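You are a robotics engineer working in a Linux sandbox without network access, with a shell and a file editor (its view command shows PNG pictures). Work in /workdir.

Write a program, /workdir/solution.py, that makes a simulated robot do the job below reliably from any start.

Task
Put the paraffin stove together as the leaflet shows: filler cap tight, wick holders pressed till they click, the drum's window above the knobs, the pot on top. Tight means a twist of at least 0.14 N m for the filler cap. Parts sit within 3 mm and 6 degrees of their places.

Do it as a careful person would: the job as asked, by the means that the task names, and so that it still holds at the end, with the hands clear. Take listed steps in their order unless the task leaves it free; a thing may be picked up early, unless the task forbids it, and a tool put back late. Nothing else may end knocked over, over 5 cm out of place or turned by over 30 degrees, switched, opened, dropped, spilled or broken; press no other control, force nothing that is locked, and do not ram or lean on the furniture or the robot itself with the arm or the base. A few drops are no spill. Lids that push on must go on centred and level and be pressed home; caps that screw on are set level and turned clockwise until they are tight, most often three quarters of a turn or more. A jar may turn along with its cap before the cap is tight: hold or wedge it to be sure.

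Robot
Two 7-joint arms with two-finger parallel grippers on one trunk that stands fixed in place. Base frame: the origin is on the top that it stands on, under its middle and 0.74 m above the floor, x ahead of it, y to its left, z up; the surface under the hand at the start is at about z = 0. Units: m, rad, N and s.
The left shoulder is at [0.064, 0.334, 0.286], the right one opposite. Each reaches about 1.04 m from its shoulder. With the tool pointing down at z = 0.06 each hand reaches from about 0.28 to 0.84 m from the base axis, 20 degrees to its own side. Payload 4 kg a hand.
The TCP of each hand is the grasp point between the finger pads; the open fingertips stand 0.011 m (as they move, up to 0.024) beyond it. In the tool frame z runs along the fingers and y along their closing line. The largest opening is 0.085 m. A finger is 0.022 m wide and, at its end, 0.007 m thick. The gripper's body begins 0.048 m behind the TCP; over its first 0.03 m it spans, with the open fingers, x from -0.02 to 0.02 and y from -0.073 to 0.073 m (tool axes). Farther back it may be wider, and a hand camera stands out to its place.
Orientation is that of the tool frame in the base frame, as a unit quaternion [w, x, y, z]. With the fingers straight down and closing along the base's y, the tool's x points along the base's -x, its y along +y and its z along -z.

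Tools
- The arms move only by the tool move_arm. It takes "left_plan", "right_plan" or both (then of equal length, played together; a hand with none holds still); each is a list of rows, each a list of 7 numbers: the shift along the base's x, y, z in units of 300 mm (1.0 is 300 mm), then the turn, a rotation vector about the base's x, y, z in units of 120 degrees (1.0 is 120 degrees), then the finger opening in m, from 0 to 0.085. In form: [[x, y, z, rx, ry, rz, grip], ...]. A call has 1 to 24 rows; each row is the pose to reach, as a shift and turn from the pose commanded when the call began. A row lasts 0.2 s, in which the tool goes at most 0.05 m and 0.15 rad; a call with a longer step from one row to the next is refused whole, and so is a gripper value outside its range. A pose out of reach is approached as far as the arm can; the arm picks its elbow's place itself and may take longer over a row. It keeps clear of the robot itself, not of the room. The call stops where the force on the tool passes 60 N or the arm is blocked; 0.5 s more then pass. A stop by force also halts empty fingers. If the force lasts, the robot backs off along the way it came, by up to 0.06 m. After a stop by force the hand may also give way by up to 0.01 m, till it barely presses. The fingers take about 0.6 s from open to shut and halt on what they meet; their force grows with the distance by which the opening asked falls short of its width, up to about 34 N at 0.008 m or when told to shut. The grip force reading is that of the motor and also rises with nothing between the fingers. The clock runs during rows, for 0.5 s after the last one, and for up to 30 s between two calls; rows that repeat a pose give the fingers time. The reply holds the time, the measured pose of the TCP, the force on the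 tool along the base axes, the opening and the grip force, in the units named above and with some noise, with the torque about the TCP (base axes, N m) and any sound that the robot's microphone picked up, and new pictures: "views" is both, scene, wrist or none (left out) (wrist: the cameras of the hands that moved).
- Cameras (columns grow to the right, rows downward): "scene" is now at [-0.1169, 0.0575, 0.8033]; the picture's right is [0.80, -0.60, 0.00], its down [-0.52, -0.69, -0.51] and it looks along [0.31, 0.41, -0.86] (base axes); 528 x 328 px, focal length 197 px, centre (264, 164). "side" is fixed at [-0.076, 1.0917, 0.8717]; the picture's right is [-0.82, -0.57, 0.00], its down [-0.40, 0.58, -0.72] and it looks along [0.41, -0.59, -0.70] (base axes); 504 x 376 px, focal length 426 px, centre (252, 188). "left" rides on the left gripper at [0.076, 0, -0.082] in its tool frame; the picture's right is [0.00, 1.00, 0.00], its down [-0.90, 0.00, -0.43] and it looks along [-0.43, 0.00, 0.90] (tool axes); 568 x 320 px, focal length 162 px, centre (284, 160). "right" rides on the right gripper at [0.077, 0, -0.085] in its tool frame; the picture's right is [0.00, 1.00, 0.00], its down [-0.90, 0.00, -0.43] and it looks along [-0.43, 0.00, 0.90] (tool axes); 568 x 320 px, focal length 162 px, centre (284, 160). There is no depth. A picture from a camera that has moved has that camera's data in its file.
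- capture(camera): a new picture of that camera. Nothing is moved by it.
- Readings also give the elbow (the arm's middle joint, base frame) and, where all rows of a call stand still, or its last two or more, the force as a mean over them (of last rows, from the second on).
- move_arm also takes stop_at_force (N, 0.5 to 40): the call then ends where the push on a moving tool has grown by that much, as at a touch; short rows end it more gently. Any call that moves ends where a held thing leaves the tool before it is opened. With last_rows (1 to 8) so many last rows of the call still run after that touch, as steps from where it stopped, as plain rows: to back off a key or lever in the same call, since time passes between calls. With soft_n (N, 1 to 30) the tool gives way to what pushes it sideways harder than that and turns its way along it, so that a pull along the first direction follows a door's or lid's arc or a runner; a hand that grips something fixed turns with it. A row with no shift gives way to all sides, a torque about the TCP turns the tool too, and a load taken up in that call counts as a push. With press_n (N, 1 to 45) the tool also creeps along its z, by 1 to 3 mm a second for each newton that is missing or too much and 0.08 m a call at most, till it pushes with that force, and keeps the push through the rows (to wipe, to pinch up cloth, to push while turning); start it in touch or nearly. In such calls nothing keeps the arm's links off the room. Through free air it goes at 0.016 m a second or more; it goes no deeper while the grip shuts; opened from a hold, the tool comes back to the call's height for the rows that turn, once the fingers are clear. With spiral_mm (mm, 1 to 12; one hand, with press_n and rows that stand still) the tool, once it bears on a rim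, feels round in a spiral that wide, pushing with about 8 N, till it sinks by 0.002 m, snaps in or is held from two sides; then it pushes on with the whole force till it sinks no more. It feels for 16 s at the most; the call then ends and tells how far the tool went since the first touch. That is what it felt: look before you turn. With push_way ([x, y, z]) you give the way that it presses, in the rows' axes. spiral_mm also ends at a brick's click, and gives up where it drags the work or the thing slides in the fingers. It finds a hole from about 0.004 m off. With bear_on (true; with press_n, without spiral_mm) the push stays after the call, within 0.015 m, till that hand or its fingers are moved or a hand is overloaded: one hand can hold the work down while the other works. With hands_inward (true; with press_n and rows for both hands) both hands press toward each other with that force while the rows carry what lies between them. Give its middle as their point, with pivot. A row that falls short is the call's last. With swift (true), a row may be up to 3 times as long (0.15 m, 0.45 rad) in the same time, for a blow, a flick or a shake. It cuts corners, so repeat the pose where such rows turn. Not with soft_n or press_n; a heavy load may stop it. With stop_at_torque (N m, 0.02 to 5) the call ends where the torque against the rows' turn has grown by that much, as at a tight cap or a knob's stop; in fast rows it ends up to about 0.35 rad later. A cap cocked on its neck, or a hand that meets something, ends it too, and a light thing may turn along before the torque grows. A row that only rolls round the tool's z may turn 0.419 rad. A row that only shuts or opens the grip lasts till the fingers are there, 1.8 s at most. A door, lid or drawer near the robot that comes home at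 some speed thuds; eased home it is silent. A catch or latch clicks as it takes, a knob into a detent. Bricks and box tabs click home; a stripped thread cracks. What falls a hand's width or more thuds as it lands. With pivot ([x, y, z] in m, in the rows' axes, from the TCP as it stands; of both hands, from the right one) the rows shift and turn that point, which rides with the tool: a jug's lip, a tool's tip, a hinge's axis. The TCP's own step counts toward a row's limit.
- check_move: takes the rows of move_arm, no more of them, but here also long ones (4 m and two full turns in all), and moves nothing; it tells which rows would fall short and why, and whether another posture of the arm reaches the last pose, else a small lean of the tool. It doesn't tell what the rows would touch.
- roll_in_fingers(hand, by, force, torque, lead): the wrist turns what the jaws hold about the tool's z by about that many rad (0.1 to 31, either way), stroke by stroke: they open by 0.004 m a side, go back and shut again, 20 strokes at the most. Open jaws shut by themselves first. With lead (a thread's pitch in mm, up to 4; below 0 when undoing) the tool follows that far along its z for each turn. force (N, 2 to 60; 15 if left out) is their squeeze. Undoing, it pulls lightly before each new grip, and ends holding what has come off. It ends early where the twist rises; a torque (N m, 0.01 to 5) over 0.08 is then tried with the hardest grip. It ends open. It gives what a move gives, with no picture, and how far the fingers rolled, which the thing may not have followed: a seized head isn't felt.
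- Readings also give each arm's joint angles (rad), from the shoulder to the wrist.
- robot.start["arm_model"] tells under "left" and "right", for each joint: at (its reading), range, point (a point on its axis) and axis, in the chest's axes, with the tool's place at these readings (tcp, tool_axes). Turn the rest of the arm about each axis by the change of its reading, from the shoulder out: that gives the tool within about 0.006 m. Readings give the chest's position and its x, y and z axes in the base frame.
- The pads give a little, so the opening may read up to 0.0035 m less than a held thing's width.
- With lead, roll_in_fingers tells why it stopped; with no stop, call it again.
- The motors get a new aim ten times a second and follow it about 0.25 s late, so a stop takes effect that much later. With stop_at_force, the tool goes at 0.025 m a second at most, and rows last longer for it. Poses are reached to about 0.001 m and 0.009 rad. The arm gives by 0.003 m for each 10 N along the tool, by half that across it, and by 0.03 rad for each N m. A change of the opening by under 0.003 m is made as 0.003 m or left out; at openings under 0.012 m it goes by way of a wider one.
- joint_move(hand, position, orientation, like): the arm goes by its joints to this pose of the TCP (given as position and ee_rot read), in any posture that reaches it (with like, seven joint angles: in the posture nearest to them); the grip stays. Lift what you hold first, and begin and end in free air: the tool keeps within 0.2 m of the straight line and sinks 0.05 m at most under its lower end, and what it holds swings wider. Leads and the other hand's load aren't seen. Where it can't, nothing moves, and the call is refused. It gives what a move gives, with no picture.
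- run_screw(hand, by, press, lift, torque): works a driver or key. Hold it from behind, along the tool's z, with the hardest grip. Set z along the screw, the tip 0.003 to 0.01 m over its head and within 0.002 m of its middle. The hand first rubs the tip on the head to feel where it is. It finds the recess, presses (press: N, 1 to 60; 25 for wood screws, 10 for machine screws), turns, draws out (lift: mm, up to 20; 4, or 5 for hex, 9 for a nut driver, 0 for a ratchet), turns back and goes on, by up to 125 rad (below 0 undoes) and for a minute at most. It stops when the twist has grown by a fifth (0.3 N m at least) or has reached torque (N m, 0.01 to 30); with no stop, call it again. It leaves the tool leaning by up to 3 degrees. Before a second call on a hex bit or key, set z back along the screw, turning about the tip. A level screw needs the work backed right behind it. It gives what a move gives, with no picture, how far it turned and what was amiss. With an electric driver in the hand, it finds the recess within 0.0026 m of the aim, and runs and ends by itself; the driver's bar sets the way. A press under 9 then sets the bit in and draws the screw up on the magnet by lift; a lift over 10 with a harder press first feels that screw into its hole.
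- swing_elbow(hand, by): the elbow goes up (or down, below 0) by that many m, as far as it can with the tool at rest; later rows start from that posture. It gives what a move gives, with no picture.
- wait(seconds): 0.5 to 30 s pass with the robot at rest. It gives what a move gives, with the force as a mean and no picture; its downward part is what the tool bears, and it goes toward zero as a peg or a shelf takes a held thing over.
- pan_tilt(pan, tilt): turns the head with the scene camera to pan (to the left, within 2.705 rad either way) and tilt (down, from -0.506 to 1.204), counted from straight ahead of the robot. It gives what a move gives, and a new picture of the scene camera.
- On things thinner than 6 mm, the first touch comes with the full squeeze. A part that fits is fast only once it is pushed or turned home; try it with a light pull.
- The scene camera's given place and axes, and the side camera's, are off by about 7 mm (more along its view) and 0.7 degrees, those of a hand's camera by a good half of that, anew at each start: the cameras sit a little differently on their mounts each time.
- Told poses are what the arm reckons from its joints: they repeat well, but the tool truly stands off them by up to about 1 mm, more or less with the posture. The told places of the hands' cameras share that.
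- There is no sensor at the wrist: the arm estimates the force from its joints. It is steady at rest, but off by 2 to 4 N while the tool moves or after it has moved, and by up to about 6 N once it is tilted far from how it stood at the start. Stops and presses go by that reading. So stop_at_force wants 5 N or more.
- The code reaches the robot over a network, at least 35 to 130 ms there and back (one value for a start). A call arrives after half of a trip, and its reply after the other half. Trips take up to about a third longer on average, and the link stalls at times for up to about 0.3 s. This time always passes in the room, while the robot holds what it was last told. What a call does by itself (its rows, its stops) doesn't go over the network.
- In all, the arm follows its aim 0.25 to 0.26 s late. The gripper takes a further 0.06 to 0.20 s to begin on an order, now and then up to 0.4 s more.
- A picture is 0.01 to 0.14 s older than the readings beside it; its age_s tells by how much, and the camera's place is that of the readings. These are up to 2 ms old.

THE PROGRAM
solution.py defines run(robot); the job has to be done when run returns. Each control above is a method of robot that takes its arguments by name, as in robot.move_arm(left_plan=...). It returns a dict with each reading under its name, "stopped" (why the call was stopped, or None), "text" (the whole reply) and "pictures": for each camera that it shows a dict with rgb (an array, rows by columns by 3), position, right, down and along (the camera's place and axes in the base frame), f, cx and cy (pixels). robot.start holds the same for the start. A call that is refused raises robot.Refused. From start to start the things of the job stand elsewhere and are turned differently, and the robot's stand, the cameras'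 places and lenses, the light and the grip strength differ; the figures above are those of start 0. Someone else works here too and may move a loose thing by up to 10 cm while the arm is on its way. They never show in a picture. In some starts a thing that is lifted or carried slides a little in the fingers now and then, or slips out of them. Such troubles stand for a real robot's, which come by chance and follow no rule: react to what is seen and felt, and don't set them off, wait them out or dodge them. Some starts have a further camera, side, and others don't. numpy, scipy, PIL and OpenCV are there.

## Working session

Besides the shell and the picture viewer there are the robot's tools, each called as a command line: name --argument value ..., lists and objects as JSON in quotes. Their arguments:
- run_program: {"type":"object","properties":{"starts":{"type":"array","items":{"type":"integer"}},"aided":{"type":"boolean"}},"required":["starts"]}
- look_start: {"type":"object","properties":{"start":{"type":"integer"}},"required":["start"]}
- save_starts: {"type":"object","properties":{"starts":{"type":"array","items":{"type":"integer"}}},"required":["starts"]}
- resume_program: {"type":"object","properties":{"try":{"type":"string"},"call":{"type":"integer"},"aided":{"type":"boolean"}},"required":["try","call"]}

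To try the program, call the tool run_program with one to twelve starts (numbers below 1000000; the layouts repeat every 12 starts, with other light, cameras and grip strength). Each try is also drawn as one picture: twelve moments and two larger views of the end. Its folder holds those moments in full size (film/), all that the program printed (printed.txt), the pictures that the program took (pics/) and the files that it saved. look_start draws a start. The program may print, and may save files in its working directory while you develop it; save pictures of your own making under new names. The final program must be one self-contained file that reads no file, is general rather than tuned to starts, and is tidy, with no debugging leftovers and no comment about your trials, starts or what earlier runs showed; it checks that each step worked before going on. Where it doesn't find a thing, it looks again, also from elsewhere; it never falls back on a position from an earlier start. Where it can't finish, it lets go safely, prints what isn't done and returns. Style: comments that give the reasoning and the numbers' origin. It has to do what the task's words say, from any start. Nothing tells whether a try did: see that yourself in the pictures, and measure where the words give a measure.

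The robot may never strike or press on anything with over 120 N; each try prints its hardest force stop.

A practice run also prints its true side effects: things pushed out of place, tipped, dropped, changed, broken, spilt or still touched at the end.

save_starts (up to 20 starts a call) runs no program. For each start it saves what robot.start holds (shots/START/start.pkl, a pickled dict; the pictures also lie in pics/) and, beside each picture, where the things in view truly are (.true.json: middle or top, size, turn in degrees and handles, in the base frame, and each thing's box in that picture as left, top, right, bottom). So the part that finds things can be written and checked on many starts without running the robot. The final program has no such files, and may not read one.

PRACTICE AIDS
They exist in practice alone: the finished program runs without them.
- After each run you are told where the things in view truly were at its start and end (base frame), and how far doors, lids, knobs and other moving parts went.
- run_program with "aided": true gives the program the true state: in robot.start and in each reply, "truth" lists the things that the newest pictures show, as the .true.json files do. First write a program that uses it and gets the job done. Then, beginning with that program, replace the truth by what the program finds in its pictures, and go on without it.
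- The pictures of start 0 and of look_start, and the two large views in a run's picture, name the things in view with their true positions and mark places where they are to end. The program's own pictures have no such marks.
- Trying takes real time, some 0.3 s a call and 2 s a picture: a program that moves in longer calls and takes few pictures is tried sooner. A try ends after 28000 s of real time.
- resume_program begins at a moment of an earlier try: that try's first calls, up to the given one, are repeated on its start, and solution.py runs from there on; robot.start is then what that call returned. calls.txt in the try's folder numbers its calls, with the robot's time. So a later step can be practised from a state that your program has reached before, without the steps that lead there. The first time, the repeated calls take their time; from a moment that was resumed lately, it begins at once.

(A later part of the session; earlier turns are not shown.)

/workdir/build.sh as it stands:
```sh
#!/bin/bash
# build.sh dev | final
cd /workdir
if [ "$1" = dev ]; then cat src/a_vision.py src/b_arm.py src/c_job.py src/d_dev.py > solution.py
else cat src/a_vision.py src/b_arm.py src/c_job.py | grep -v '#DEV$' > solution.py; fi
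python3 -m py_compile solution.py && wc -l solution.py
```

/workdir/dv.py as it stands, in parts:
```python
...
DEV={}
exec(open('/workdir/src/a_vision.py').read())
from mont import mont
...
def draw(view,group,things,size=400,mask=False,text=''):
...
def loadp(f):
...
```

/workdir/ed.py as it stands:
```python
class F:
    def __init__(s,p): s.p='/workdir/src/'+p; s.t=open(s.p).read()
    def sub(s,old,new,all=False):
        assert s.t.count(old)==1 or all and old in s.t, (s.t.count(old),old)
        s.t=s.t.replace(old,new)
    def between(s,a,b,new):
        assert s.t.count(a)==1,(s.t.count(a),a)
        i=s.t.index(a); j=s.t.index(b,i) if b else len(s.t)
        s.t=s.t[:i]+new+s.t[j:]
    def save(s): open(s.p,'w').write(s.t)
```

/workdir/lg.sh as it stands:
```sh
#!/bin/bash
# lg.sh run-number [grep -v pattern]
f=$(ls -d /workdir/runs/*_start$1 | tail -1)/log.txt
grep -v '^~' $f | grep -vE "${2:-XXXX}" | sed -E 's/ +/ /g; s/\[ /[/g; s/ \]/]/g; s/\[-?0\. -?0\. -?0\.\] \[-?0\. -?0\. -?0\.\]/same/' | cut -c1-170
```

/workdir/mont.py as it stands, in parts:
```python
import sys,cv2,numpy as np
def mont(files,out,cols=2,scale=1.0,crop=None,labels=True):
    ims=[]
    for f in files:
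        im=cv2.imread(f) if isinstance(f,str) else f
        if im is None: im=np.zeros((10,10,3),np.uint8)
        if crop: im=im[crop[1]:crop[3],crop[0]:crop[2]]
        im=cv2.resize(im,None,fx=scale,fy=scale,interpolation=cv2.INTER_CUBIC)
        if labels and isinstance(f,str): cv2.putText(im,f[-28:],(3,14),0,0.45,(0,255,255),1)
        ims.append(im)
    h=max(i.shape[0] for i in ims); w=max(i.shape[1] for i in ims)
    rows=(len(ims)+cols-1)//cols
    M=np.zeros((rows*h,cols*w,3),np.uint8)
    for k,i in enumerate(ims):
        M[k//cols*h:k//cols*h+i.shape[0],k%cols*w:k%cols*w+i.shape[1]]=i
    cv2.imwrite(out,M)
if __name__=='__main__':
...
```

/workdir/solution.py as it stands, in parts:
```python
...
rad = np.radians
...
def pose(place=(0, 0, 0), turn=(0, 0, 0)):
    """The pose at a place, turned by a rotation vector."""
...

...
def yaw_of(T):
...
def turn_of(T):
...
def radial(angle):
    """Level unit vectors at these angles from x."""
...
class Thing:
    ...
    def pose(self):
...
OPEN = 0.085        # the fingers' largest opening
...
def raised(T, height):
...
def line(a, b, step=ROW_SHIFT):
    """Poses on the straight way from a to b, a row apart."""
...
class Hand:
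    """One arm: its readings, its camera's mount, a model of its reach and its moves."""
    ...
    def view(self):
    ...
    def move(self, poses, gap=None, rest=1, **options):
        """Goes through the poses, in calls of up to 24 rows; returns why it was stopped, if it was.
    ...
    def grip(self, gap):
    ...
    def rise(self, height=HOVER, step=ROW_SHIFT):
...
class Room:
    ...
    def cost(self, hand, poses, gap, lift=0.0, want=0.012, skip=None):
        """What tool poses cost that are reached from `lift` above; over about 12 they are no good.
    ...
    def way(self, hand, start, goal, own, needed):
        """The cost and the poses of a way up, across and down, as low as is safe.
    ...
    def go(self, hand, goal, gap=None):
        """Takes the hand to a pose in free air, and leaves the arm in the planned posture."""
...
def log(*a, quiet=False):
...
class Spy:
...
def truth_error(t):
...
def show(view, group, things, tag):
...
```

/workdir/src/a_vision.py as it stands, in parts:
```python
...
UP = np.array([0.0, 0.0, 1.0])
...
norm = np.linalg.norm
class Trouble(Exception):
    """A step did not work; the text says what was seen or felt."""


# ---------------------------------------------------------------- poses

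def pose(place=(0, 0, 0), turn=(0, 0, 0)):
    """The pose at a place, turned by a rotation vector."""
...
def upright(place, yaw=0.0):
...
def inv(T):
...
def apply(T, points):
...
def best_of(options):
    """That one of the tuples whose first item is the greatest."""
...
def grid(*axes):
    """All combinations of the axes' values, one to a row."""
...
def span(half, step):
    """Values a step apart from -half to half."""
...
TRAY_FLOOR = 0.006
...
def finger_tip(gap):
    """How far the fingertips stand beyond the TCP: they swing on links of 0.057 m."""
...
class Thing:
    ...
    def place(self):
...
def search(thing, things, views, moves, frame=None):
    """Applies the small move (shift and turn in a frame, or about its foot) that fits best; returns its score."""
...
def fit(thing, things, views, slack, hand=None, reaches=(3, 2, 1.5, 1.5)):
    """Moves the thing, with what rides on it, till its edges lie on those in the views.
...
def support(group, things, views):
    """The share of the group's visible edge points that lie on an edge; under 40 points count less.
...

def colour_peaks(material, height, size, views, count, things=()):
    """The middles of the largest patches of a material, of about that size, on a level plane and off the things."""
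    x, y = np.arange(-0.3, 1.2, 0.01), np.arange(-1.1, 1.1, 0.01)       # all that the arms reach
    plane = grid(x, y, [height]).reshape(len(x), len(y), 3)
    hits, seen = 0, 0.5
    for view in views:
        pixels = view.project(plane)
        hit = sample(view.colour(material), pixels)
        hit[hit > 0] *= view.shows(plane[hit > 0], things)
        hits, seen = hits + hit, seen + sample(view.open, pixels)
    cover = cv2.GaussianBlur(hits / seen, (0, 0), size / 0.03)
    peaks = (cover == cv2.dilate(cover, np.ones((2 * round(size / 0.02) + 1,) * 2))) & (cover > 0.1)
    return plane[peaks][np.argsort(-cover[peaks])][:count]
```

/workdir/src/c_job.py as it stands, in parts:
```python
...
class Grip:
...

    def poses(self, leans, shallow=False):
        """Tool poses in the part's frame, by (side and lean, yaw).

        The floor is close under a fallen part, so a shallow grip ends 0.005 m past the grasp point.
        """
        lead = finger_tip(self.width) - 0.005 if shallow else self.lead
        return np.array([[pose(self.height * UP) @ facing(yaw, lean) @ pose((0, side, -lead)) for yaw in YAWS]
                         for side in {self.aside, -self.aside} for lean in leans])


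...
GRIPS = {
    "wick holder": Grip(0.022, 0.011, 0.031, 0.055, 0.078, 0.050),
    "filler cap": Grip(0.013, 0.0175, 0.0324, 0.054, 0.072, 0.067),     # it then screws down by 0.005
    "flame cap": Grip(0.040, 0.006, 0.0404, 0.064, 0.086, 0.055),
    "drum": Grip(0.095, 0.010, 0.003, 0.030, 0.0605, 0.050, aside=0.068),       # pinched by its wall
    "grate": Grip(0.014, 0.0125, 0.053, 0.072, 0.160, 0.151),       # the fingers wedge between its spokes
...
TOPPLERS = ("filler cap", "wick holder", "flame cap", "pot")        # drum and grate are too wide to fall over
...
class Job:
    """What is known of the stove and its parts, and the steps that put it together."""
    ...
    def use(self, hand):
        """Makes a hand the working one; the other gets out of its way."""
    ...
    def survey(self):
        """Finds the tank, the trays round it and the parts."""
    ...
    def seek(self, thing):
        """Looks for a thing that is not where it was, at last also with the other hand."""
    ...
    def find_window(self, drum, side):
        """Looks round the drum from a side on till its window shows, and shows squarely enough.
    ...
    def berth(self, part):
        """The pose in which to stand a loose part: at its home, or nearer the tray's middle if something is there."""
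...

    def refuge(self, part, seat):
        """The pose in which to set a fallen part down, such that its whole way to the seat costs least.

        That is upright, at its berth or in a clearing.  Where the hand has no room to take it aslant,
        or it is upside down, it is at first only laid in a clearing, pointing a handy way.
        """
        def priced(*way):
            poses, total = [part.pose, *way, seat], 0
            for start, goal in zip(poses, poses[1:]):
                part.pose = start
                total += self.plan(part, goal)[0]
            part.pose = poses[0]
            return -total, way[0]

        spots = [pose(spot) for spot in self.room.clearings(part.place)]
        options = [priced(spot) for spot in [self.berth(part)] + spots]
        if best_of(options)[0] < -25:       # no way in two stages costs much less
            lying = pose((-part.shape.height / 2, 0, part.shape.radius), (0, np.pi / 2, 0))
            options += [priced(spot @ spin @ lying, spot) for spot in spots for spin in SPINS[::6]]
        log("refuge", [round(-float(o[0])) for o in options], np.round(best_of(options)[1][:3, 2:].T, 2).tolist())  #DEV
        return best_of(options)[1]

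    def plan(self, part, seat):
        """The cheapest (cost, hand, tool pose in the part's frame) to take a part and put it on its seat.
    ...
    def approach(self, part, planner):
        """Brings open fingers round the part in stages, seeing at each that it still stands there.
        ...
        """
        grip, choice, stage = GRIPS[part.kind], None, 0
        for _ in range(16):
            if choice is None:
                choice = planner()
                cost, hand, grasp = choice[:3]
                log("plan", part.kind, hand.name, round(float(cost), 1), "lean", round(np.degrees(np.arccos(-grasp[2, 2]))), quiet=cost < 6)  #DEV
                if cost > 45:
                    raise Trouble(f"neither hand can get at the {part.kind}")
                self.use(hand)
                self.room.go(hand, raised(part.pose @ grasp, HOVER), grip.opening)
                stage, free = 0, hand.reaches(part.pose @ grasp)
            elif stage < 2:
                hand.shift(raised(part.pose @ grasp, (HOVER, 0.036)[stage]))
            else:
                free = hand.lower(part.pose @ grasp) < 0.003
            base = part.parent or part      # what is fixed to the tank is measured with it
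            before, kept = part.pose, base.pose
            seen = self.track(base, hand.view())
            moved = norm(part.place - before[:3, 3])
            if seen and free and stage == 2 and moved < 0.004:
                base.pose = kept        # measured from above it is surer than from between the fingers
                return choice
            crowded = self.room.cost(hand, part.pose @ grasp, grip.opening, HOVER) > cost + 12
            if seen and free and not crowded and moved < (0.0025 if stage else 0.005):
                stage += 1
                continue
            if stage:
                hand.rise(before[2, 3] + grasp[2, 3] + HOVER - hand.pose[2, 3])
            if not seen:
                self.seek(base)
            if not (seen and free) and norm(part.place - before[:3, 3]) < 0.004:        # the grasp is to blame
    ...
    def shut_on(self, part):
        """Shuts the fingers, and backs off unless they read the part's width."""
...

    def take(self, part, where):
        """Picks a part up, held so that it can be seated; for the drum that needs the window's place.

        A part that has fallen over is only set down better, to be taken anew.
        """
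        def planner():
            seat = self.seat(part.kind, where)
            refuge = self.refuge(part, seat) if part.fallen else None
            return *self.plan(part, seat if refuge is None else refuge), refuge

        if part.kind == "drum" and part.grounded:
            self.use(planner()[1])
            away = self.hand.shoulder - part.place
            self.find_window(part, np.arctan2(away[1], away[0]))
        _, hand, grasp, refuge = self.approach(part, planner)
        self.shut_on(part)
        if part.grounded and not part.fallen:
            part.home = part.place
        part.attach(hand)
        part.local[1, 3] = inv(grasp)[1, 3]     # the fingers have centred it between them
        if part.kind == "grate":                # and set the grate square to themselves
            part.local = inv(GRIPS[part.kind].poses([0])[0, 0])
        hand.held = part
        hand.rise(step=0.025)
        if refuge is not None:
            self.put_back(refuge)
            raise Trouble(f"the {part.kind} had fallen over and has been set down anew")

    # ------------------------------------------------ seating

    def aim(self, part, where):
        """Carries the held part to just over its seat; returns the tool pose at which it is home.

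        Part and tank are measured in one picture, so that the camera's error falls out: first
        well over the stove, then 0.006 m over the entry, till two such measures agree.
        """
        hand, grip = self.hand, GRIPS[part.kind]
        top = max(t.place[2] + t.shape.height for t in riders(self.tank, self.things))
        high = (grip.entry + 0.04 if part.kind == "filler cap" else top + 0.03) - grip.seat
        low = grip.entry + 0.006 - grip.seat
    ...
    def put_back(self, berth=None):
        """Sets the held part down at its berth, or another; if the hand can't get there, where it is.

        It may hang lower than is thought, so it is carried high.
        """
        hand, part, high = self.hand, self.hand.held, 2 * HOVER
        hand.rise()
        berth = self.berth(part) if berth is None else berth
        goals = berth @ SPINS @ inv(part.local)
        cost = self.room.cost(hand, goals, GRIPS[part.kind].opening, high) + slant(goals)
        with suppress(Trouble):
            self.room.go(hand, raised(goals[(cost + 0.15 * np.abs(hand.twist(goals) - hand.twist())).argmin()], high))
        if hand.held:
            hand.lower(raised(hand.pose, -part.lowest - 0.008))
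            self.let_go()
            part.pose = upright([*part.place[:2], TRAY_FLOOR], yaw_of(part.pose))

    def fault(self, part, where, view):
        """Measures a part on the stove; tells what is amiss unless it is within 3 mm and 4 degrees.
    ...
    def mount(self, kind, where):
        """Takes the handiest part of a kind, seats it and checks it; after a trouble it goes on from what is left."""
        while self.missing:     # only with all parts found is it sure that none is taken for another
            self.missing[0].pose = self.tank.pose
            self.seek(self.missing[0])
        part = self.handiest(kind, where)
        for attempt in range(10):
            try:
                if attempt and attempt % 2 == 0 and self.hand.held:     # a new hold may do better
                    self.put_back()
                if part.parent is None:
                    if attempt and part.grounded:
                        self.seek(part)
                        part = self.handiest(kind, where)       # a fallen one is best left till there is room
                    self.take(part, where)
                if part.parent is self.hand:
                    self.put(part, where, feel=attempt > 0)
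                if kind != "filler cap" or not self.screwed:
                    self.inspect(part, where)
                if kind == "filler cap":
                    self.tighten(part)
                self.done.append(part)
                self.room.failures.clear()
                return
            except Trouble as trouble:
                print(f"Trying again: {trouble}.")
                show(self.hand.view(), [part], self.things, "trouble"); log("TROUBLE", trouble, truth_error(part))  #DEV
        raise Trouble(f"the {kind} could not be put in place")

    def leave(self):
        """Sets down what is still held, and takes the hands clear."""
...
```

```bash
cd /workdir; python3 - <<'E'
from ed import F
f=F('c_job.py')
f.between('            log("  plan", part.kind','        return min(options','')
f.save()
E
cat > x_pot.py <<'E'

import random
def spill(job, part):
    hand = job.hand
    a = rad(random.uniform(60, 90))
    base = hand.pose
    goals = np.array([pose(base[:3, 3]) @ pose(turn=a * radial(w)) @ pose(turn=turn_of(base)) for w in yaw_of(base @ pose(turn=(0, np.pi, 0))) + rad([0, 180, 20, -20, 160, 200])])
    for dz in (-0.07, -0.05, -0.03, 0, 0.02, 0.04, 0.06):
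        c = job.room.cost(hand, raised(goals, dz), 0.06, 0.05) + np.random.uniform(0, 3, len(goals))
        if c.min() < 12: break
    g = raised(goals[c.argmin()], dz)
    log("SPILL", part.kind, round(np.degrees(a)), dz, round(c.min(), 1))
    job.room.go(hand, raised(g, 0.05))
    hand.move(line(hand.pose, g), stop_at_force=12)
    held, hand.held = hand.held, None
    hand.grip(OPEN); hand.rise(0.07); hand.held = held
    hand.grip(0)
_put_back = Job.put_back
def put_back(job, berth=None):
    part = job.hand.held
    v = job.hand.view(); show(v, [part], job.things, "lifted"); log("lifted", round(np.degrees(part.tilt)), "slant", round(np.degrees(np.arccos(-job.hand.pose[2, 2]))), truth_error(part))
    _put_back(job, berth)
Job.put_back = put_back
_lower = Hand.lower
def lower(hand, goal):
    if hand.held:
        hand.view(); log("before lower", round(np.degrees(hand.held.tilt)), "slant", round(np.degrees(np.arccos(-hand.pose[2, 2]))), truth_error(hand.held))
    return _lower(hand, goal)
Hand.lower = lower
def run(robot):
    robot = Spy(robot)
    job = Job(robot)
    job.survey()
    job.things[:] = job.things
    part = [t for t in job.things if t.kind == "pot"][0]
    for n in range(8):
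        try:
            if n: job.seek(part)
            job.take(part, np.zeros(3))
            spill(job, part)
        except Trouble as t:
            print(t); log("TROUBLE", t)
            if job.hand.held: _put_back(job)
    job.leave()
E
./build.sh dev && cat x_pot.py >> solution.py; python3 -m py_compile solution.py
```

```text
2015 solution.py
```

run_program --starts '[2,5]' --aided true

```text
start 2: the program ran to its end; ended at 732 s after 289 calls; force stops 0; side effects: dizi pot was dropped, not set down; picture: runs/034_start2/film.png
truly, at the start (base frame, m): stove tank middle [0.266, 0.004, 0.039], turned -106.0 degrees; flame cap middle [0.273, -0.226, 0.034], turned -92.0 degrees; flame cap middle [0.27, -0.295, 0.034], turned -92.0 degrees; flame cap middle [0.268, -0.365, 0.034], turned -92.0 degrees; stove drum middle [0.378, 0.405, 0.061], turned -44.0 degrees; pot grate middle [0.232, 0.313, 0.017], turned -94.0 degrees; stone dizi pot middle [0.369, -0.341, 0.06], turned -92.0 degrees; wick holder middle [0.198, -0.223, 0.024], turned -92.0 degrees; wick holder middle [0.196, -0.293, 0.024], turned -92.0 degrees; wick holder middle [0.193, -0.362, 0.024], turned -92.0 degrees; filler cap middle [0.226, -0.421, 0.017], turned -92.0 degrees; stove leaflet middle [0.629, -0.036, 0.133], turned -90.0 degrees; right stove tray middle [0.325, -0.32, 0.007], turned -92.0 degrees; yellow t-shirt middle [0.152, -0.609, 0.033], its own corners (two of the hem, then the upper outer ends) [[0.087, -0.604, 0.001], [0.125, -0.613, 0.001], [0.176, -0.702, 0.001], [0.102, -0.53, 0.001]], the middle of its top edge [0.248, -0.625, 0.002], 22% lying open
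truly, at the end (base frame, m): stove tank middle [0.266, 0.004, 0.039], turned -106.0 degrees; flame cap middle [0.273, -0.226, 0.034], turned -92.0 degrees; flame cap middle [0.27, -0.295, 0.034], turned -92.0 degrees; flame cap middle [0.268, -0.365, 0.034], turned -92.0 degrees; stove drum middle [0.378, 0.405, 0.061], turned -44.0 degrees; pot grate middle [0.232, 0.313, 0.017], turned -94.0 degrees; stone dizi pot middle [0.446, -0.02, 0.054], turned 79.0 degrees; wick holder middle [0.198, -0.223, 0.024], turned -92.0 degrees; wick holder middle [0.196, -0.293, 0.024], turned -92.0 degrees; wick holder middle [0.193, -0.362, 0.024], turned -92.0 degrees; filler cap middle [0.226, -0.421, 0.017], turned -92.0 degrees; yellow t-shirt middle [0.152, -0.609, 0.033], its own corners (two of the hem, then the upper outer ends) [[0.087, -0.604, 0.001], [0.125, -0.613, 0.001], [0.176, -0.702, 0.001], [0.102, -0.53, 0.001]], the middle of its top edge [0.248, -0.625, 0.002], 22% lying open
the pot slipped out of the fingers
the pot had fallen over and has been set down anew
the pot slipped out of the fingers
the pot had fallen over and has been set down anew
the pot slipped out of the fingers
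the pot slipped out of the fingers
the pot slipped out of the fingers
the pot slipped out of the fingers

start 5: the program ran to its end; ended at 662 s after 266 calls; force stops 0; side effects: none; picture: runs/034_start5/film.png
truly, at the start (base frame, m): stove tank middle [0.31, 0.429, 0.039], turned -92.0 degrees; flame cap middle [0.302, 0.175, 0.034], turned -93.0 degrees; flame cap middle [0.297, 0.105, 0.034], turned -93.0 degrees; flame cap middle [0.293, 0.035, 0.034], turned -93.0 degrees; stove drum middle [0.409, 0.788, 0.061], turned -36.0 degrees; pot grate middle [0.278, 0.676, 0.017], turned -86.0 degrees; stone dizi pot middle [0.395, 0.057, 0.06], turned -93.0 degrees; wick holder middle [0.227, 0.179, 0.024], turned -93.0 degrees; wick holder middle [0.223, 0.109, 0.024], turned -93.0 degrees; wick holder middle [0.218, 0.04, 0.024], turned -93.0 degrees; filler cap middle [0.25, -0.02, 0.017], turned -93.0 degrees; right stove tray middle [0.351, 0.079, 0.007], turned -93.0 degrees; left stove tray middle [0.364, 0.733, 0.007], turned -86.0 degrees; stove leaflet middle [0.659, 0.352, 0.133], turned -88.0 degrees; yellow t-shirt middle [0.201, -0.209, 0.033], its own corners (two of the hem, then the upper outer ends) [[0.137, -0.204, 0.001], [0.175, -0.214, 0.001], [0.226, -0.302, 0.001], [0.151, -0.13, 0.001]], the middle of its top edge [0.298, -0.225, 0.002], 22% lying open
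truly, at the end (base frame, m): stove tank middle [0.31, 0.429, 0.039], turned -92.0 degrees; flame cap middle [0.302, 0.175, 0.034], turned -93.0 degrees; flame cap middle [0.297, 0.105, 0.034], turned -93.0 degrees; flame cap middle [0.293, 0.035, 0.034], turned -93.0 degrees; stove drum middle [0.409, 0.788, 0.061], turned -36.0 degrees; pot grate middle [0.278, 0.676, 0.017], turned -86.0 degrees; stone dizi pot middle [0.51, -0.235, 0.034], turned -57.0 degrees; wick holder middle [0.227, 0.179, 0.024], turned -93.0 degrees; wick holder middle [0.223, 0.109, 0.024], turned -93.0 degrees; wick holder middle [0.219, 0.04, 0.024], turned -93.0 degrees; filler cap middle [0.25, -0.02, 0.017], turned -93.0 degrees; left stove tray middle [0.364, 0.733, 0.007], turned -86.0 degrees
the pot slipped out of the fingers
the pot slipped out of the fingers
the pot slipped out of the fingers
the pot slipped out of the fingers
the pot had fallen over and has been set down anew
the pot slipped out of the fingers
the pot had fallen over and has been set down anew
the pot slipped out of the fingers
```

```bash
cd /workdir; for k in 2 5; do ./lg.sh $k | grep -E "SPILL|TROUBLE|refuge|examine|plan|lifted|lower|HEARD" | cut -c1-130; echo; done; python3 mont.py /tmp/m.png 2 0.7 runs/034_start[25]/o/*lifted.jpg
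```

```text
 80.8 c38 SPILL pot 89 -0.07 1.5
 92.1 c43 TROUBLE the pot slipped out of the fingers
 131.6 c59 examine pot True [0.43 -0.325 0.04] 101 0.77 T[-0.5 0.4 -0.2] tilt 101
 131.6 c59 refuge [13, 13, 15, 13, 15] [[0.0, 0.0, 1.0], [0.37, -0.34, 0.01]]
 131.6 c59 plan pot right 12.8 lean 70
 168.2 c70 lifted 101 slant 31 T[7.2 18.2 38.1] tilt 32
 176.7 c74 before lower 0 slant 71 T[-1.3 12.1 -0.8] tilt 18
 186.4 c78 TROUBLE the pot had fallen over and has been set down anew
 219.0 c93 examine pot True [0.374 -0.37 0.06] 0 0.79 T[0.3 -0.3 0.]
 243.8 c102 SPILL pot 78 -0.07 1.3
 257.8 c108 TROUBLE the pot slipped out of the fingers
 285.7 c119 examine pot True [0.343 -0.368 0.04] 100 0.83 T[-0.3 0.4 -0.1] tilt 101
 285.7 c119 refuge [15, 15, 14, 16, 17] [[0.0, 0.0, 1.0], [0.44, -0.09, 0.0]]
 285.7 c119 plan pot left 13.3 lean 70
 364.3 c148 lifted 100 slant 32 T[9.1 -16. 38.5] tilt 31
 373.9 c153 before lower 0 slant 70 T[-11. -9. -1.4] tilt 21
 383.9 c157 TROUBLE the pot had fallen over and has been set down anew
 405.7 c169 examine pot True [0.466 -0.068 0.054] 0 0.73 T[-0. 0.9 0.]
 439.2 c182 SPILL pot 72 0.06 19.5
 458.5 c188 HEARD thud
 461.6 c190 TROUBLE the pot slipped out of the fingers
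 495.5 c206 examine pot True [0.472 -0.098 0.054] 0 0.77 T[-0.7 0.1 0.]
 525.8 c217 SPILL pot 83 0.06 140.4
 546.3 c223 HEARD thud
 549.4 c225 TROUBLE the pot slipped out of the fingers
 592.6 c240 examine pot True [0.461 0.014 0.034] 101 0.74 T[-0.2 0.6 -0.2] tilt 101
 592.6 c240 refuge [81, 81, 82, 95, 83, 47, 18, 20, 21, 18, 23, 55, 24, 20, 31, 18, 34, 28, 23, 31, 27, 23, 31, 110, 50, 38, 41, 5
 592.6 c240 plan pot left 8.2 lean 115
 639.1 c252 lifted 101 slant 18 T[-17.5 -6.1 38.3] tilt 34
 640.4 c253 TROUBLE the pot slipped out of the fingers
 666.0 c265 examine pot True [0.492 0.031 0.054] 0 0.77 T[0.2 1.1 0.]
 695.8 c276 SPILL pot 86 0.06 19.9
 717.9 c283 HEARD thud
 720.8 c285 TROUBLE the pot slipped out of the fingers

 87.1 c40 SPILL pot 79 0.06 14.3
 96.0 c43 HEARD thud
 98.9 c45 TROUBLE the pot slipped out of the fingers
 127.8 c58 examine pot True [0.439 0.075 0.06] 0 0.86 T[-0. -0.5 0.]
 152.6 c67 SPILL pot 67 -0.07 2.4
 165.2 c72 TROUBLE the pot slipped out of the fingers
 190.8 c83 examine pot True [0.436 0.014 0.06] 0 0.89 T[-0. -0.2 0.]
 215.6 c92 SPILL pot 80 0.02 9.8
 224.8 c96 HEARD thud
 227.7 c98 TROUBLE the pot slipped out of the fingers
 254.8 c110 examine pot True [0.471 0.054 0.06] 0 0.87 T[-0.1 -0.6 0.]
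 281.9 c120 SPILL pot 65 -0.07 1.3
 293.8 c125 TROUBLE the pot slipped out of the fingers
 327.3 c136 examine pot True [0.432 0.069 0.041] 93 0.84 T[-0.2 0.1 -0.1] tilt 93
 327.3 c136 refuge [10, 8, 7, 7, 11] [[0.0, 0.0, 1.0], [0.46, -0.21, 0.0]]
 327.3 c136 plan pot left 7.1 lean 47
 364.5 c147 lifted 93 slant 47 T[13.1 24.6 37.3] tilt 13
 372.6 c151 before lower 0 slant 47 T[9.5 11.1 -2.1] tilt 24
 384.4 c156 TROUBLE the pot had fallen over and has been set down anew
 410.1 c169 examine pot True [0.436 -0.237 0.054] 0 0.81 T[-0.1 -0.1 0.]
 434.3 c178 SPILL pot 85 -0.05 11.0
 448.9 c184 TROUBLE the pot slipped out of the fingers
 475.3 c197 examine pot True [0.39 -0.409 0.034] 101 0.84 T[0.2 0. -0.] tilt 101
 475.3 c197 refuge [16, 16, 18, 25, 20] [[0.0, 0.0, 1.0], [0.46, -0.21, 0.0]]
 475.3 c197 plan pot right 15.5 lean 70
 549.6 c224 lifted 100 slant 32 T[8.3 17.3 39.] tilt 30
 559.3 c228 before lower 0 slant 71 T[-5. 13.9 -2.5] tilt 23
 569.1 c232 TROUBLE the pot had fallen over and has been set down anew
 599.9 c245 examine pot True [0.475 -0.244 0.054] 0 0.85 T[0.6 -0. 0.]
 636.3 c257 SPILL pot 71 -0.07 8.5
 650.4 c263 TROUBLE the pot slipped out of the fingers
```

View /tmp/m.png

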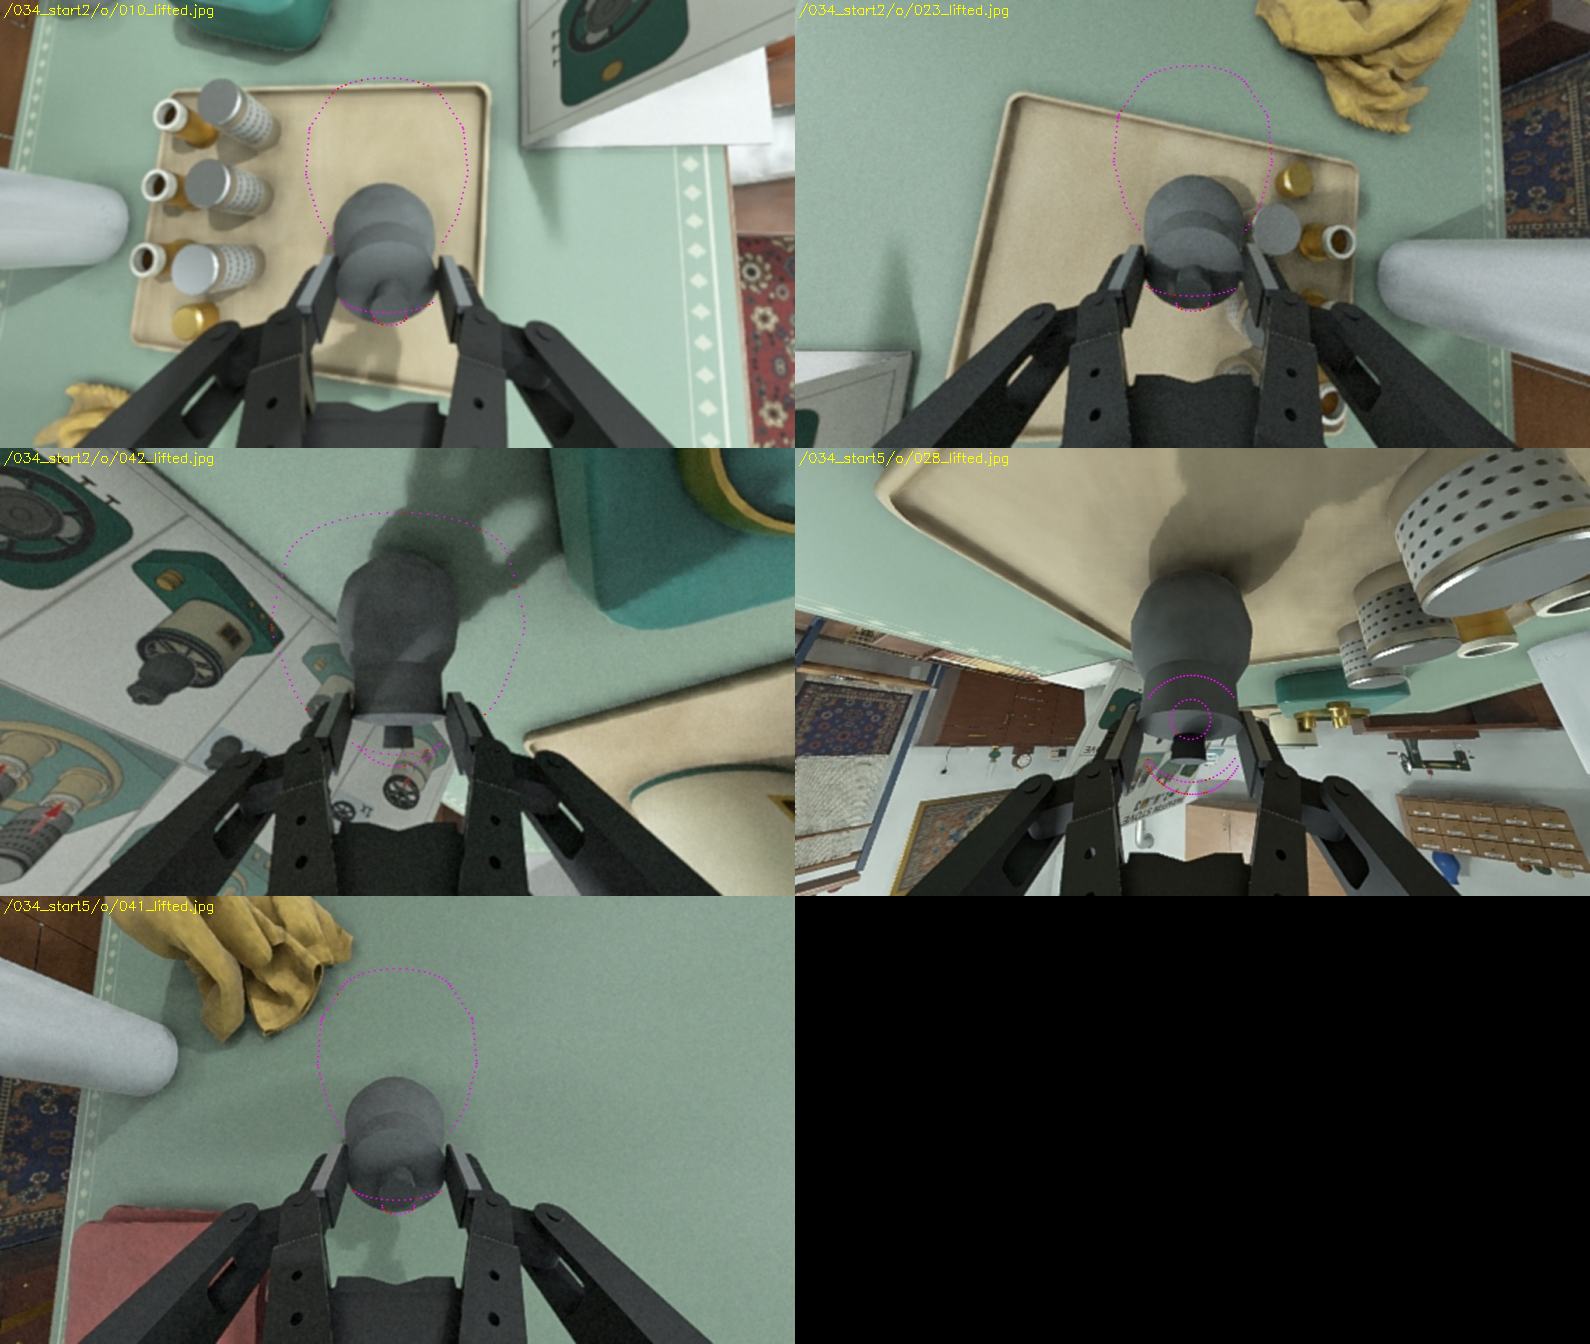

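```bash
cd /workdir; python3 - <<'E'
from ed import F
f=F('a_vision.py')
f.sub('''def colour_peaks(''','''def follow_swing(part, things, view, pads):
    """Measures a held part that has swung, by any angle up to 110 degrees, about the line between the pads."""
    kept, options = part.pose, []
    moves = grid(span(0.006, 0.002), [0], span(0.006, 0.002), [0], span(rad(4), rad(2)), [0])
    for angle in span(rad(110), rad(10)):
        part.pose = pads @ pose(turn=(0, angle, 0)) @ inv(pads) @ kept
        search(part, things, [view], moves, pads)
        fit(part, things, [view], [0.002, 0.002, 0.002, 0.03, 0.03, 0.03])
        options.append((support([part], things, [view]), part.pose))
    part.pose = best_of(options)[1]
    DEV["options"] = options  #DEV


def colour_peaks(''')
f.save()
E
cat > t_swing.py <<'E'
from dv import *
import time
ims=[]
for f in sorted(glob.glob(sys.argv[1])):
    v,things=loadp(f); p=v.group[0]
    g=apply(p.pose,0.084*UP); pads=v.base.copy(); pads[:3,3]=g
    t=time.time(); follow_swing(p,things,v,pads)
    x=[x for x in v.truth if x['name'].endswith('pot')][0]
    print(f[-22:],'tilt %.0f true %s'%(np.degrees(p.tilt),x['tilt']),np.round(1000*(p.middle-x['centre']),1),[round(float(o[0]),2) for o in DEV['options']],'%.1fs'%(time.time()-t))
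    ims.append(draw(v,[p],things,300))
mont(ims,'/tmp/m.png',5)
E
python3 t_swing.py 'runs/034_*/o/*lifted.pkl'
```

```text
tart2/o/010_lifted.pkl tilt 32 true 32 [-1.1  0.2  0.1] [0.54, 0.28, 0.3, 0.44, 0.91, 0.22, 0.11, 0.1, 0.13, 0.21, 0.16, 0.25, 0.4, 0.6, 0.64, 0.39, 0.25, 0.31, 0.25, 0.2, 0.18, 0.34, 0.52] 1.5s
tart2/o/023_lifted.pkl tilt 31 true 31 [-0.3  0.3 -0.1] [0.49, 0.53, 0.46, 0.56, 0.86, 0.37, 0.27, 0.24, 0.29, 0.24, 0.2, 0.17, 0.24, 0.32, 0.25, 0.3, 0.23, 0.21, 0.14, 0.23, 0.22, 0.43, 0.56] 1.2s
tart2/o/042_lifted.pkl tilt 34 true 34 [-0.3  1.1  0.3] [0.2, 0.2, 0.47, 0.57, 0.71, 0.5, 0.32, 0.24, 0.14, 0.16, 0.22, 0.21, 0.09, 0.08, 0.21, 0.18, 0.33, 0.19, 0.05, 0.3, 0.4, 0.28, 0.29] 1.0s
tart5/o/028_lifted.pkl tilt 12 true 13 [ 0.4 -0.8 -0. ] [0.08, 0.57, 0.6, 0.42, 0.49, 0.44, 0.34, 0.22, 0.25, 0.22, 0.25, 0.23, 0.19, 0.22, 0.23, 0.21, 0.21, 0.24, 0.38, 0.84, 0.85, 0.5, 0.31] 1.1s
tart5/o/041_lifted.pkl tilt 30 true 30 [ 0.1 -0.5  0.1] [0.44, 0.32, 0.4, 0.43, 0.82, 0.24, 0.14, 0.16, 0.12, 0.11, 0.11, 0.18, 0.29, 0.25, 0.26, 0.23, 0.2, 0.06, 0.06, 0.11, 0.11, 0.31, 0.47] 1.2s
```

```bash
cd /workdir; python3 - <<'E'
from ed import F
f=F('a_vision.py')
f.sub('''    """A step did not work; the text says what was seen or felt."""
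''','''    """A step did not work; the text says what was seen or felt."""


class Blocked(Trouble):
    """No hand has the room, or the reach, to take a part."""
''')
f.sub('''    part.pose = best_of(options)[1]
    DEV["options"] = options  #DEV


def colour_peaks''','''    part.pose = best_of(options)[1]


def colour_peaks''')
f.save()
f=F('c_job.py')
f.between('    def poses(self, leans, shallow=False):','''        return np.array([[pose(self.height''','''    def poses(self, leans, lying=False):
        """Tool poses in the part's frame, by (side and lean, yaw).

        On a part that lies, the fingertips keep their half width (0.011 m) off the floor.
        """
        lead = max(self.lead, finger_tip(self.width) + 0.011 - self.width / 2) if lying else self.lead
''')
f.between('''    def refuge(self, part, seat):''','''        def priced''','''    def refuge(self, part, seat):
        """The pose in which to set a part down for now, such that its whole way to the seat costs least.

        That is upright in a clearing or, for a fallen part, at its berth.  If the hand has no room to
        take that aslant, or it is upside down, it is at first only laid in a clearing, pointing a handy way.
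        """
''')
f.between('''        options = [priced(spot) for spot in [self.berth''','''            lying = pose(''','''        options = [priced(spot) for spot in (spots + [self.berth(part)] if part.fallen or not spots else spots)]
        if part.fallen and best_of(options)[0] < -25:       # no way in two stages costs much less
''')
f.sub('''raise Trouble(f"neither hand can get at the {part.kind}")''','''raise Blocked(f"neither hand can get at the {part.kind}")''')
f.sub('''            if seen and free and stage == 2 and moved < 0.004:
                base.pose = kept        # measured from above it is surer than from between the fingers
                return choice
''','''            # A measure from three sides is surer than this one, and one from above than one from between the fingers.
            if seen and moved < (0.01 if part.fallen else 0.004 if stage == 2 else 0):
                base.pose, moved = kept, 0
                if free and stage == 2:
                    return choice
''')
f.between('''    def take(self, part, where):''','''        self.shut_on(part)
        if part.grounded''','''    def take(self, part, where, aside=False):
        """Picks a part up, held so that it can be seated; for the drum that needs the window's place.

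        A part that has fallen over, or that has to go `aside` as it is in the way, is only set down anew.
        """
        def planner():
            seat = self.seat(part.kind, where)
            if not (part.fallen or aside):
                return *self.plan(part, seat), None
            if part.fallen and part.kind == "pot":      # lifted by its neck, it swings nearly upright by itself
                return *self.plan(part, part.pose), self.berth(part)
            refuge = self.refuge(part, seat)
            return *self.plan(part, refuge), refuge

        if part.kind == "drum" and part.grounded:
            self.use(planner()[1])
            away = self.hand.shoulder - part.place
            self.find_window(part, np.arctan2(away[1], away[0]))
        try:
            _, hand, grasp, refuge = self.approach(part, planner)
        except Blocked:
            if not aside:
                self.make_room(part, where)
            raise
''')
f.between('''        if refuge is not None:
            self.put_back''','''    # ------------------------------------------------ seating''','''        if refuge is not None:
            if part.kind == "pot":
                hand.rise()
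                follow_swing(part, self.things, hand.view(), hand.pose @ pose(GRIPS["pot"].lead * UP))
            self.put_back(refuge)
            raise Trouble(f"the {part.kind} {'was in the way' if aside else 'had fallen'} and has been set down anew")

    def make_room(self, part, where):
        """Sets aside the nearest part that a hand can get at, of those within the gripper's span of this one."""
        for other in sorted(self.things, key=lambda other: norm(other.middle - part.middle))[1:]:
            if other.kind in TOPPLERS and other.grounded and norm(other.middle - part.middle) < 0.146:
                with suppress(Blocked):
                    self.take(other, where, aside=True)

''')
f.sub('''part.pose = upright([*part.place[:2], TRAY_FLOOR], yaw_of(part.pose))

    def fault''','''part.pose = upright([*part.place[:2], min(berth[2, 3], TRAY_FLOOR)], yaw_of(part.pose))

    def fault''')
f.sub('''        for attempt in range(10):
            try:
                if attempt and attempt % 2 == 0 and self.hand.held:     # a new hold may do better
''','''        for attempt in range(12):
            try:
                if self.hand.held and (self.hand.held is not part or attempt % 2 == 0):     # a new hold may do better
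''')
f.save()
E
sed -n '/def take/,/seating/p' src/c_job.py; sed -i 's/for dz in (-0.07, -0.05, -0.03, 0, 0.02, 0.04, 0.06):/for dz in (-0.07, -0.05, -0.03):/; s/a = rad(random.uniform(60, 90))/a = rad(random.uniform(68, 85))/; s/    log("SPILL", part.kind, round(np.degrees(a)), dz, round(c.min(), 1))/    log("SPILL", part.kind, round(np.degrees(a)), dz, round(c.min(), 1))\n    if c.min() > 14: raise Trouble("no spill here")/' x_pot.py
./build.sh dev && cat x_pot.py >> solution.py; python3 -m py_compile solution.py
```

```text
    def take(self, part, where, aside=False):
        """Picks a part up, held so that it can be seated; for the drum that needs the window's place.

        A part that has fallen over, or that has to go `aside` as it is in the way, is only set down anew.
        """
        def planner():
            seat = self.seat(part.kind, where)
            if not (part.fallen or aside):
                return *self.plan(part, seat), None
            if part.fallen and part.kind == "pot":      # lifted by its neck, it swings nearly upright by itself
                return *self.plan(part, part.pose), self.berth(part)
            refuge = self.refuge(part, seat)
            return *self.plan(part, refuge), refuge

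        if part.kind == "drum" and part.grounded:
            self.use(planner()[1])
            away = self.hand.shoulder - part.place
            self.find_window(part, np.arctan2(away[1], away[0]))
        try:
            _, hand, grasp, refuge = self.approach(part, planner)
        except Blocked:
            if not aside:
                self.make_room(part, where)
            raise
        self.shut_on(part)
        if part.grounded and not part.fallen:
            part.home = part.place
        part.attach(hand)
        part.local[1, 3] = inv(grasp)[1, 3]     # the fingers have centred it between them
        if part.kind == "grate":                # and set the grate square to themselves
            part.local = inv(GRIPS[part.kind].poses([0])[0, 0])
        hand.held = part
        hand.rise(step=0.025)
        if refuge is not None:
            if part.kind == "pot":
                hand.rise()
                follow_swing(part, self.things, hand.view(), hand.pose @ pose(GRIPS["pot"].lead * UP))
            self.put_back(refuge)
            raise Trouble(f"the {part.kind} {'was in the way' if aside else 'had fallen'} and has been set down anew")

    def make_room(self, part, where):
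        """Sets aside the nearest part that a hand can get at, of those within the gripper's span of this one."""
        for other in sorted(self.things, key=lambda other: norm(other.middle - part.middle))[1:]:
            if other.kind in TOPPLERS and other.grounded and norm(other.middle - part.middle) < 0.146:
                with suppress(Blocked):
                    self.take(other, where, aside=True)

    # ------------------------------------------------ seating
2052 solution.py
```

run_program --starts '[2,5]' --aided true

```text
start 2: the program ran to its end; ended at 734 s after 298 calls; force stops 0; side effects: none; picture: runs/035_start2/film.png
truly, at the start (base frame, m): stove tank middle [0.266, 0.004, 0.039], turned -106.0 degrees; flame cap middle [0.273, -0.226, 0.034], turned -92.0 degrees; flame cap middle [0.27, -0.295, 0.034], turned -92.0 degrees; flame cap middle [0.268, -0.365, 0.034], turned -92.0 degrees; stove drum middle [0.378, 0.405, 0.061], turned -44.0 degrees; pot grate middle [0.232, 0.313, 0.017], turned -94.0 degrees; stone dizi pot middle [0.369, -0.341, 0.06], turned -92.0 degrees; wick holder middle [0.198, -0.223, 0.024], turned -92.0 degrees; wick holder middle [0.196, -0.293, 0.024], turned -92.0 degrees; wick holder middle [0.193, -0.362, 0.024], turned -92.0 degrees; filler cap middle [0.226, -0.421, 0.017], turned -92.0 degrees; stove leaflet middle [0.629, -0.036, 0.133], turned -90.0 degrees; right stove tray middle [0.325, -0.32, 0.007], turned -92.0 degrees; yellow t-shirt middle [0.152, -0.609, 0.033], its own corners (two of the hem, then the upper outer ends) [[0.087, -0.604, 0.001], [0.125, -0.613, 0.001], [0.176, -0.702, 0.001], [0.102, -0.53, 0.001]], the middle of its top edge [0.248, -0.625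, 0.002], 22% lying open
truly, at the end (base frame, m): stove tank middle [0.332, -0.029, 0.039], turned -107.0 degrees; flame cap middle [0.273, -0.226, 0.034], turned -92.0 degrees; flame cap middle [0.119, -0.091, 0.028], turned -104.0 degrees; flame cap middle [0.14, 0.091, 0.028], turned -12.0 degrees; stove drum middle [0.378, 0.405, 0.061], turned -44.0 degrees; pot grate middle [0.232, 0.313, 0.017], turned -94.0 degrees; stone dizi pot middle [0.367, -0.341, 0.06], turned -93.0 degrees; wick holder middle [0.198, -0.223, 0.024], turned -92.0 degrees; wick holder middle [0.196, -0.293, 0.024], turned -92.0 degrees; wick holder middle [0.193, -0.362, 0.024], turned -92.0 degrees; filler cap middle [0.226, -0.421, 0.017], turned -92.0 degrees; yellow t-shirt middle [0.152, -0.609, 0.033], its own corners (two of the hem, then the upper outer ends) [[0.087, -0.604, 0.001], [0.125, -0.613, 0.001], [0.176, -0.702, 0.001], [0.102, -0.53, 0.001]], the middle of its top edge [0.248, -0.625, 0.002], 22% lying open
the pot slipped out of the fingers
the pot had fallen and has been set down anew
the pot slipped out of the fingers
the pot had fallen and has been set down anew
the pot slipped out of the fingers
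the flame cap was in the way and has been set down anew
the flame cap was in the way and has been set down anew
the pot had fallen and has been set down anew

start 5: the program ran to its end; ended at 926 s after 342 calls; force stops 0; side effects: none; picture: runs/035_start5/film.png
truly, at the start (base frame, m): stove tank middle [0.31, 0.429, 0.039], turned -92.0 degrees; flame cap middle [0.302, 0.175, 0.034], turned -93.0 degrees; flame cap middle [0.297, 0.105, 0.034], turned -93.0 degrees; flame cap middle [0.293, 0.035, 0.034], turned -93.0 degrees; stove drum middle [0.409, 0.788, 0.061], turned -36.0 degrees; pot grate middle [0.278, 0.676, 0.017], turned -86.0 degrees; stone dizi pot middle [0.395, 0.057, 0.06], turned -93.0 degrees; wick holder middle [0.227, 0.179, 0.024], turned -93.0 degrees; wick holder middle [0.223, 0.109, 0.024], turned -93.0 degrees; wick holder middle [0.218, 0.04, 0.024], turned -93.0 degrees; filler cap middle [0.25, -0.02, 0.017], turned -93.0 degrees; right stove tray middle [0.351, 0.079, 0.007], turned -93.0 degrees; left stove tray middle [0.364, 0.733, 0.007], turned -86.0 degrees; stove leaflet middle [0.659, 0.352, 0.133], turned -88.0 degrees; yellow t-shirt middle [0.201, -0.209, 0.033], its own corners (two of the hem, then the upper outer ends) [[0.137, -0.204, 0.001], [0.175, -0.214, 0.001], [0.226, -0.302, 0.001], [0.151, -0.13, 0.001]], the middle of its top edge [0.298, -0.225, 0.002], 22% lying open
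truly, at the end (base frame, m): stove tank middle [0.31, 0.429, 0.039], turned -92.0 degrees; flame cap middle [0.302, 0.175, 0.034], turned -93.0 degrees; flame cap middle [0.63, 0.028, 0.028], turned -131.0 degrees; flame cap middle [0.257, 0.034, 0.034], turned -78.0 degrees; stove drum middle [0.409, 0.788, 0.061], turned -36.0 degrees; pot grate middle [0.278, 0.676, 0.017], turned -86.0 degrees; stone dizi pot middle [0.325, 0.073, 0.041], turned 153.0 degrees; wick holder middle [0.227, 0.179, 0.024], turned -93.0 degrees; wick holder middle [0.223, 0.109, 0.024], turned -93.0 degrees; wick holder middle [0.217, 0.04, 0.024], turned -94.0 degrees; filler cap middle [0.25, -0.02, 0.017], turned -93.0 degrees; left stove tray middle [0.364, 0.733, 0.007], turned -86.0 degrees
the pot slipped out of the fingers
the flame cap was in the way and has been set down anew
the pot had fallen and has been set down anew
the pot slipped out of the fingers
the pot had fallen and has been set down anew
the pot slipped out of the fingers
the pot had fallen and has been set down anew
the pot slipped out of the fingers
```

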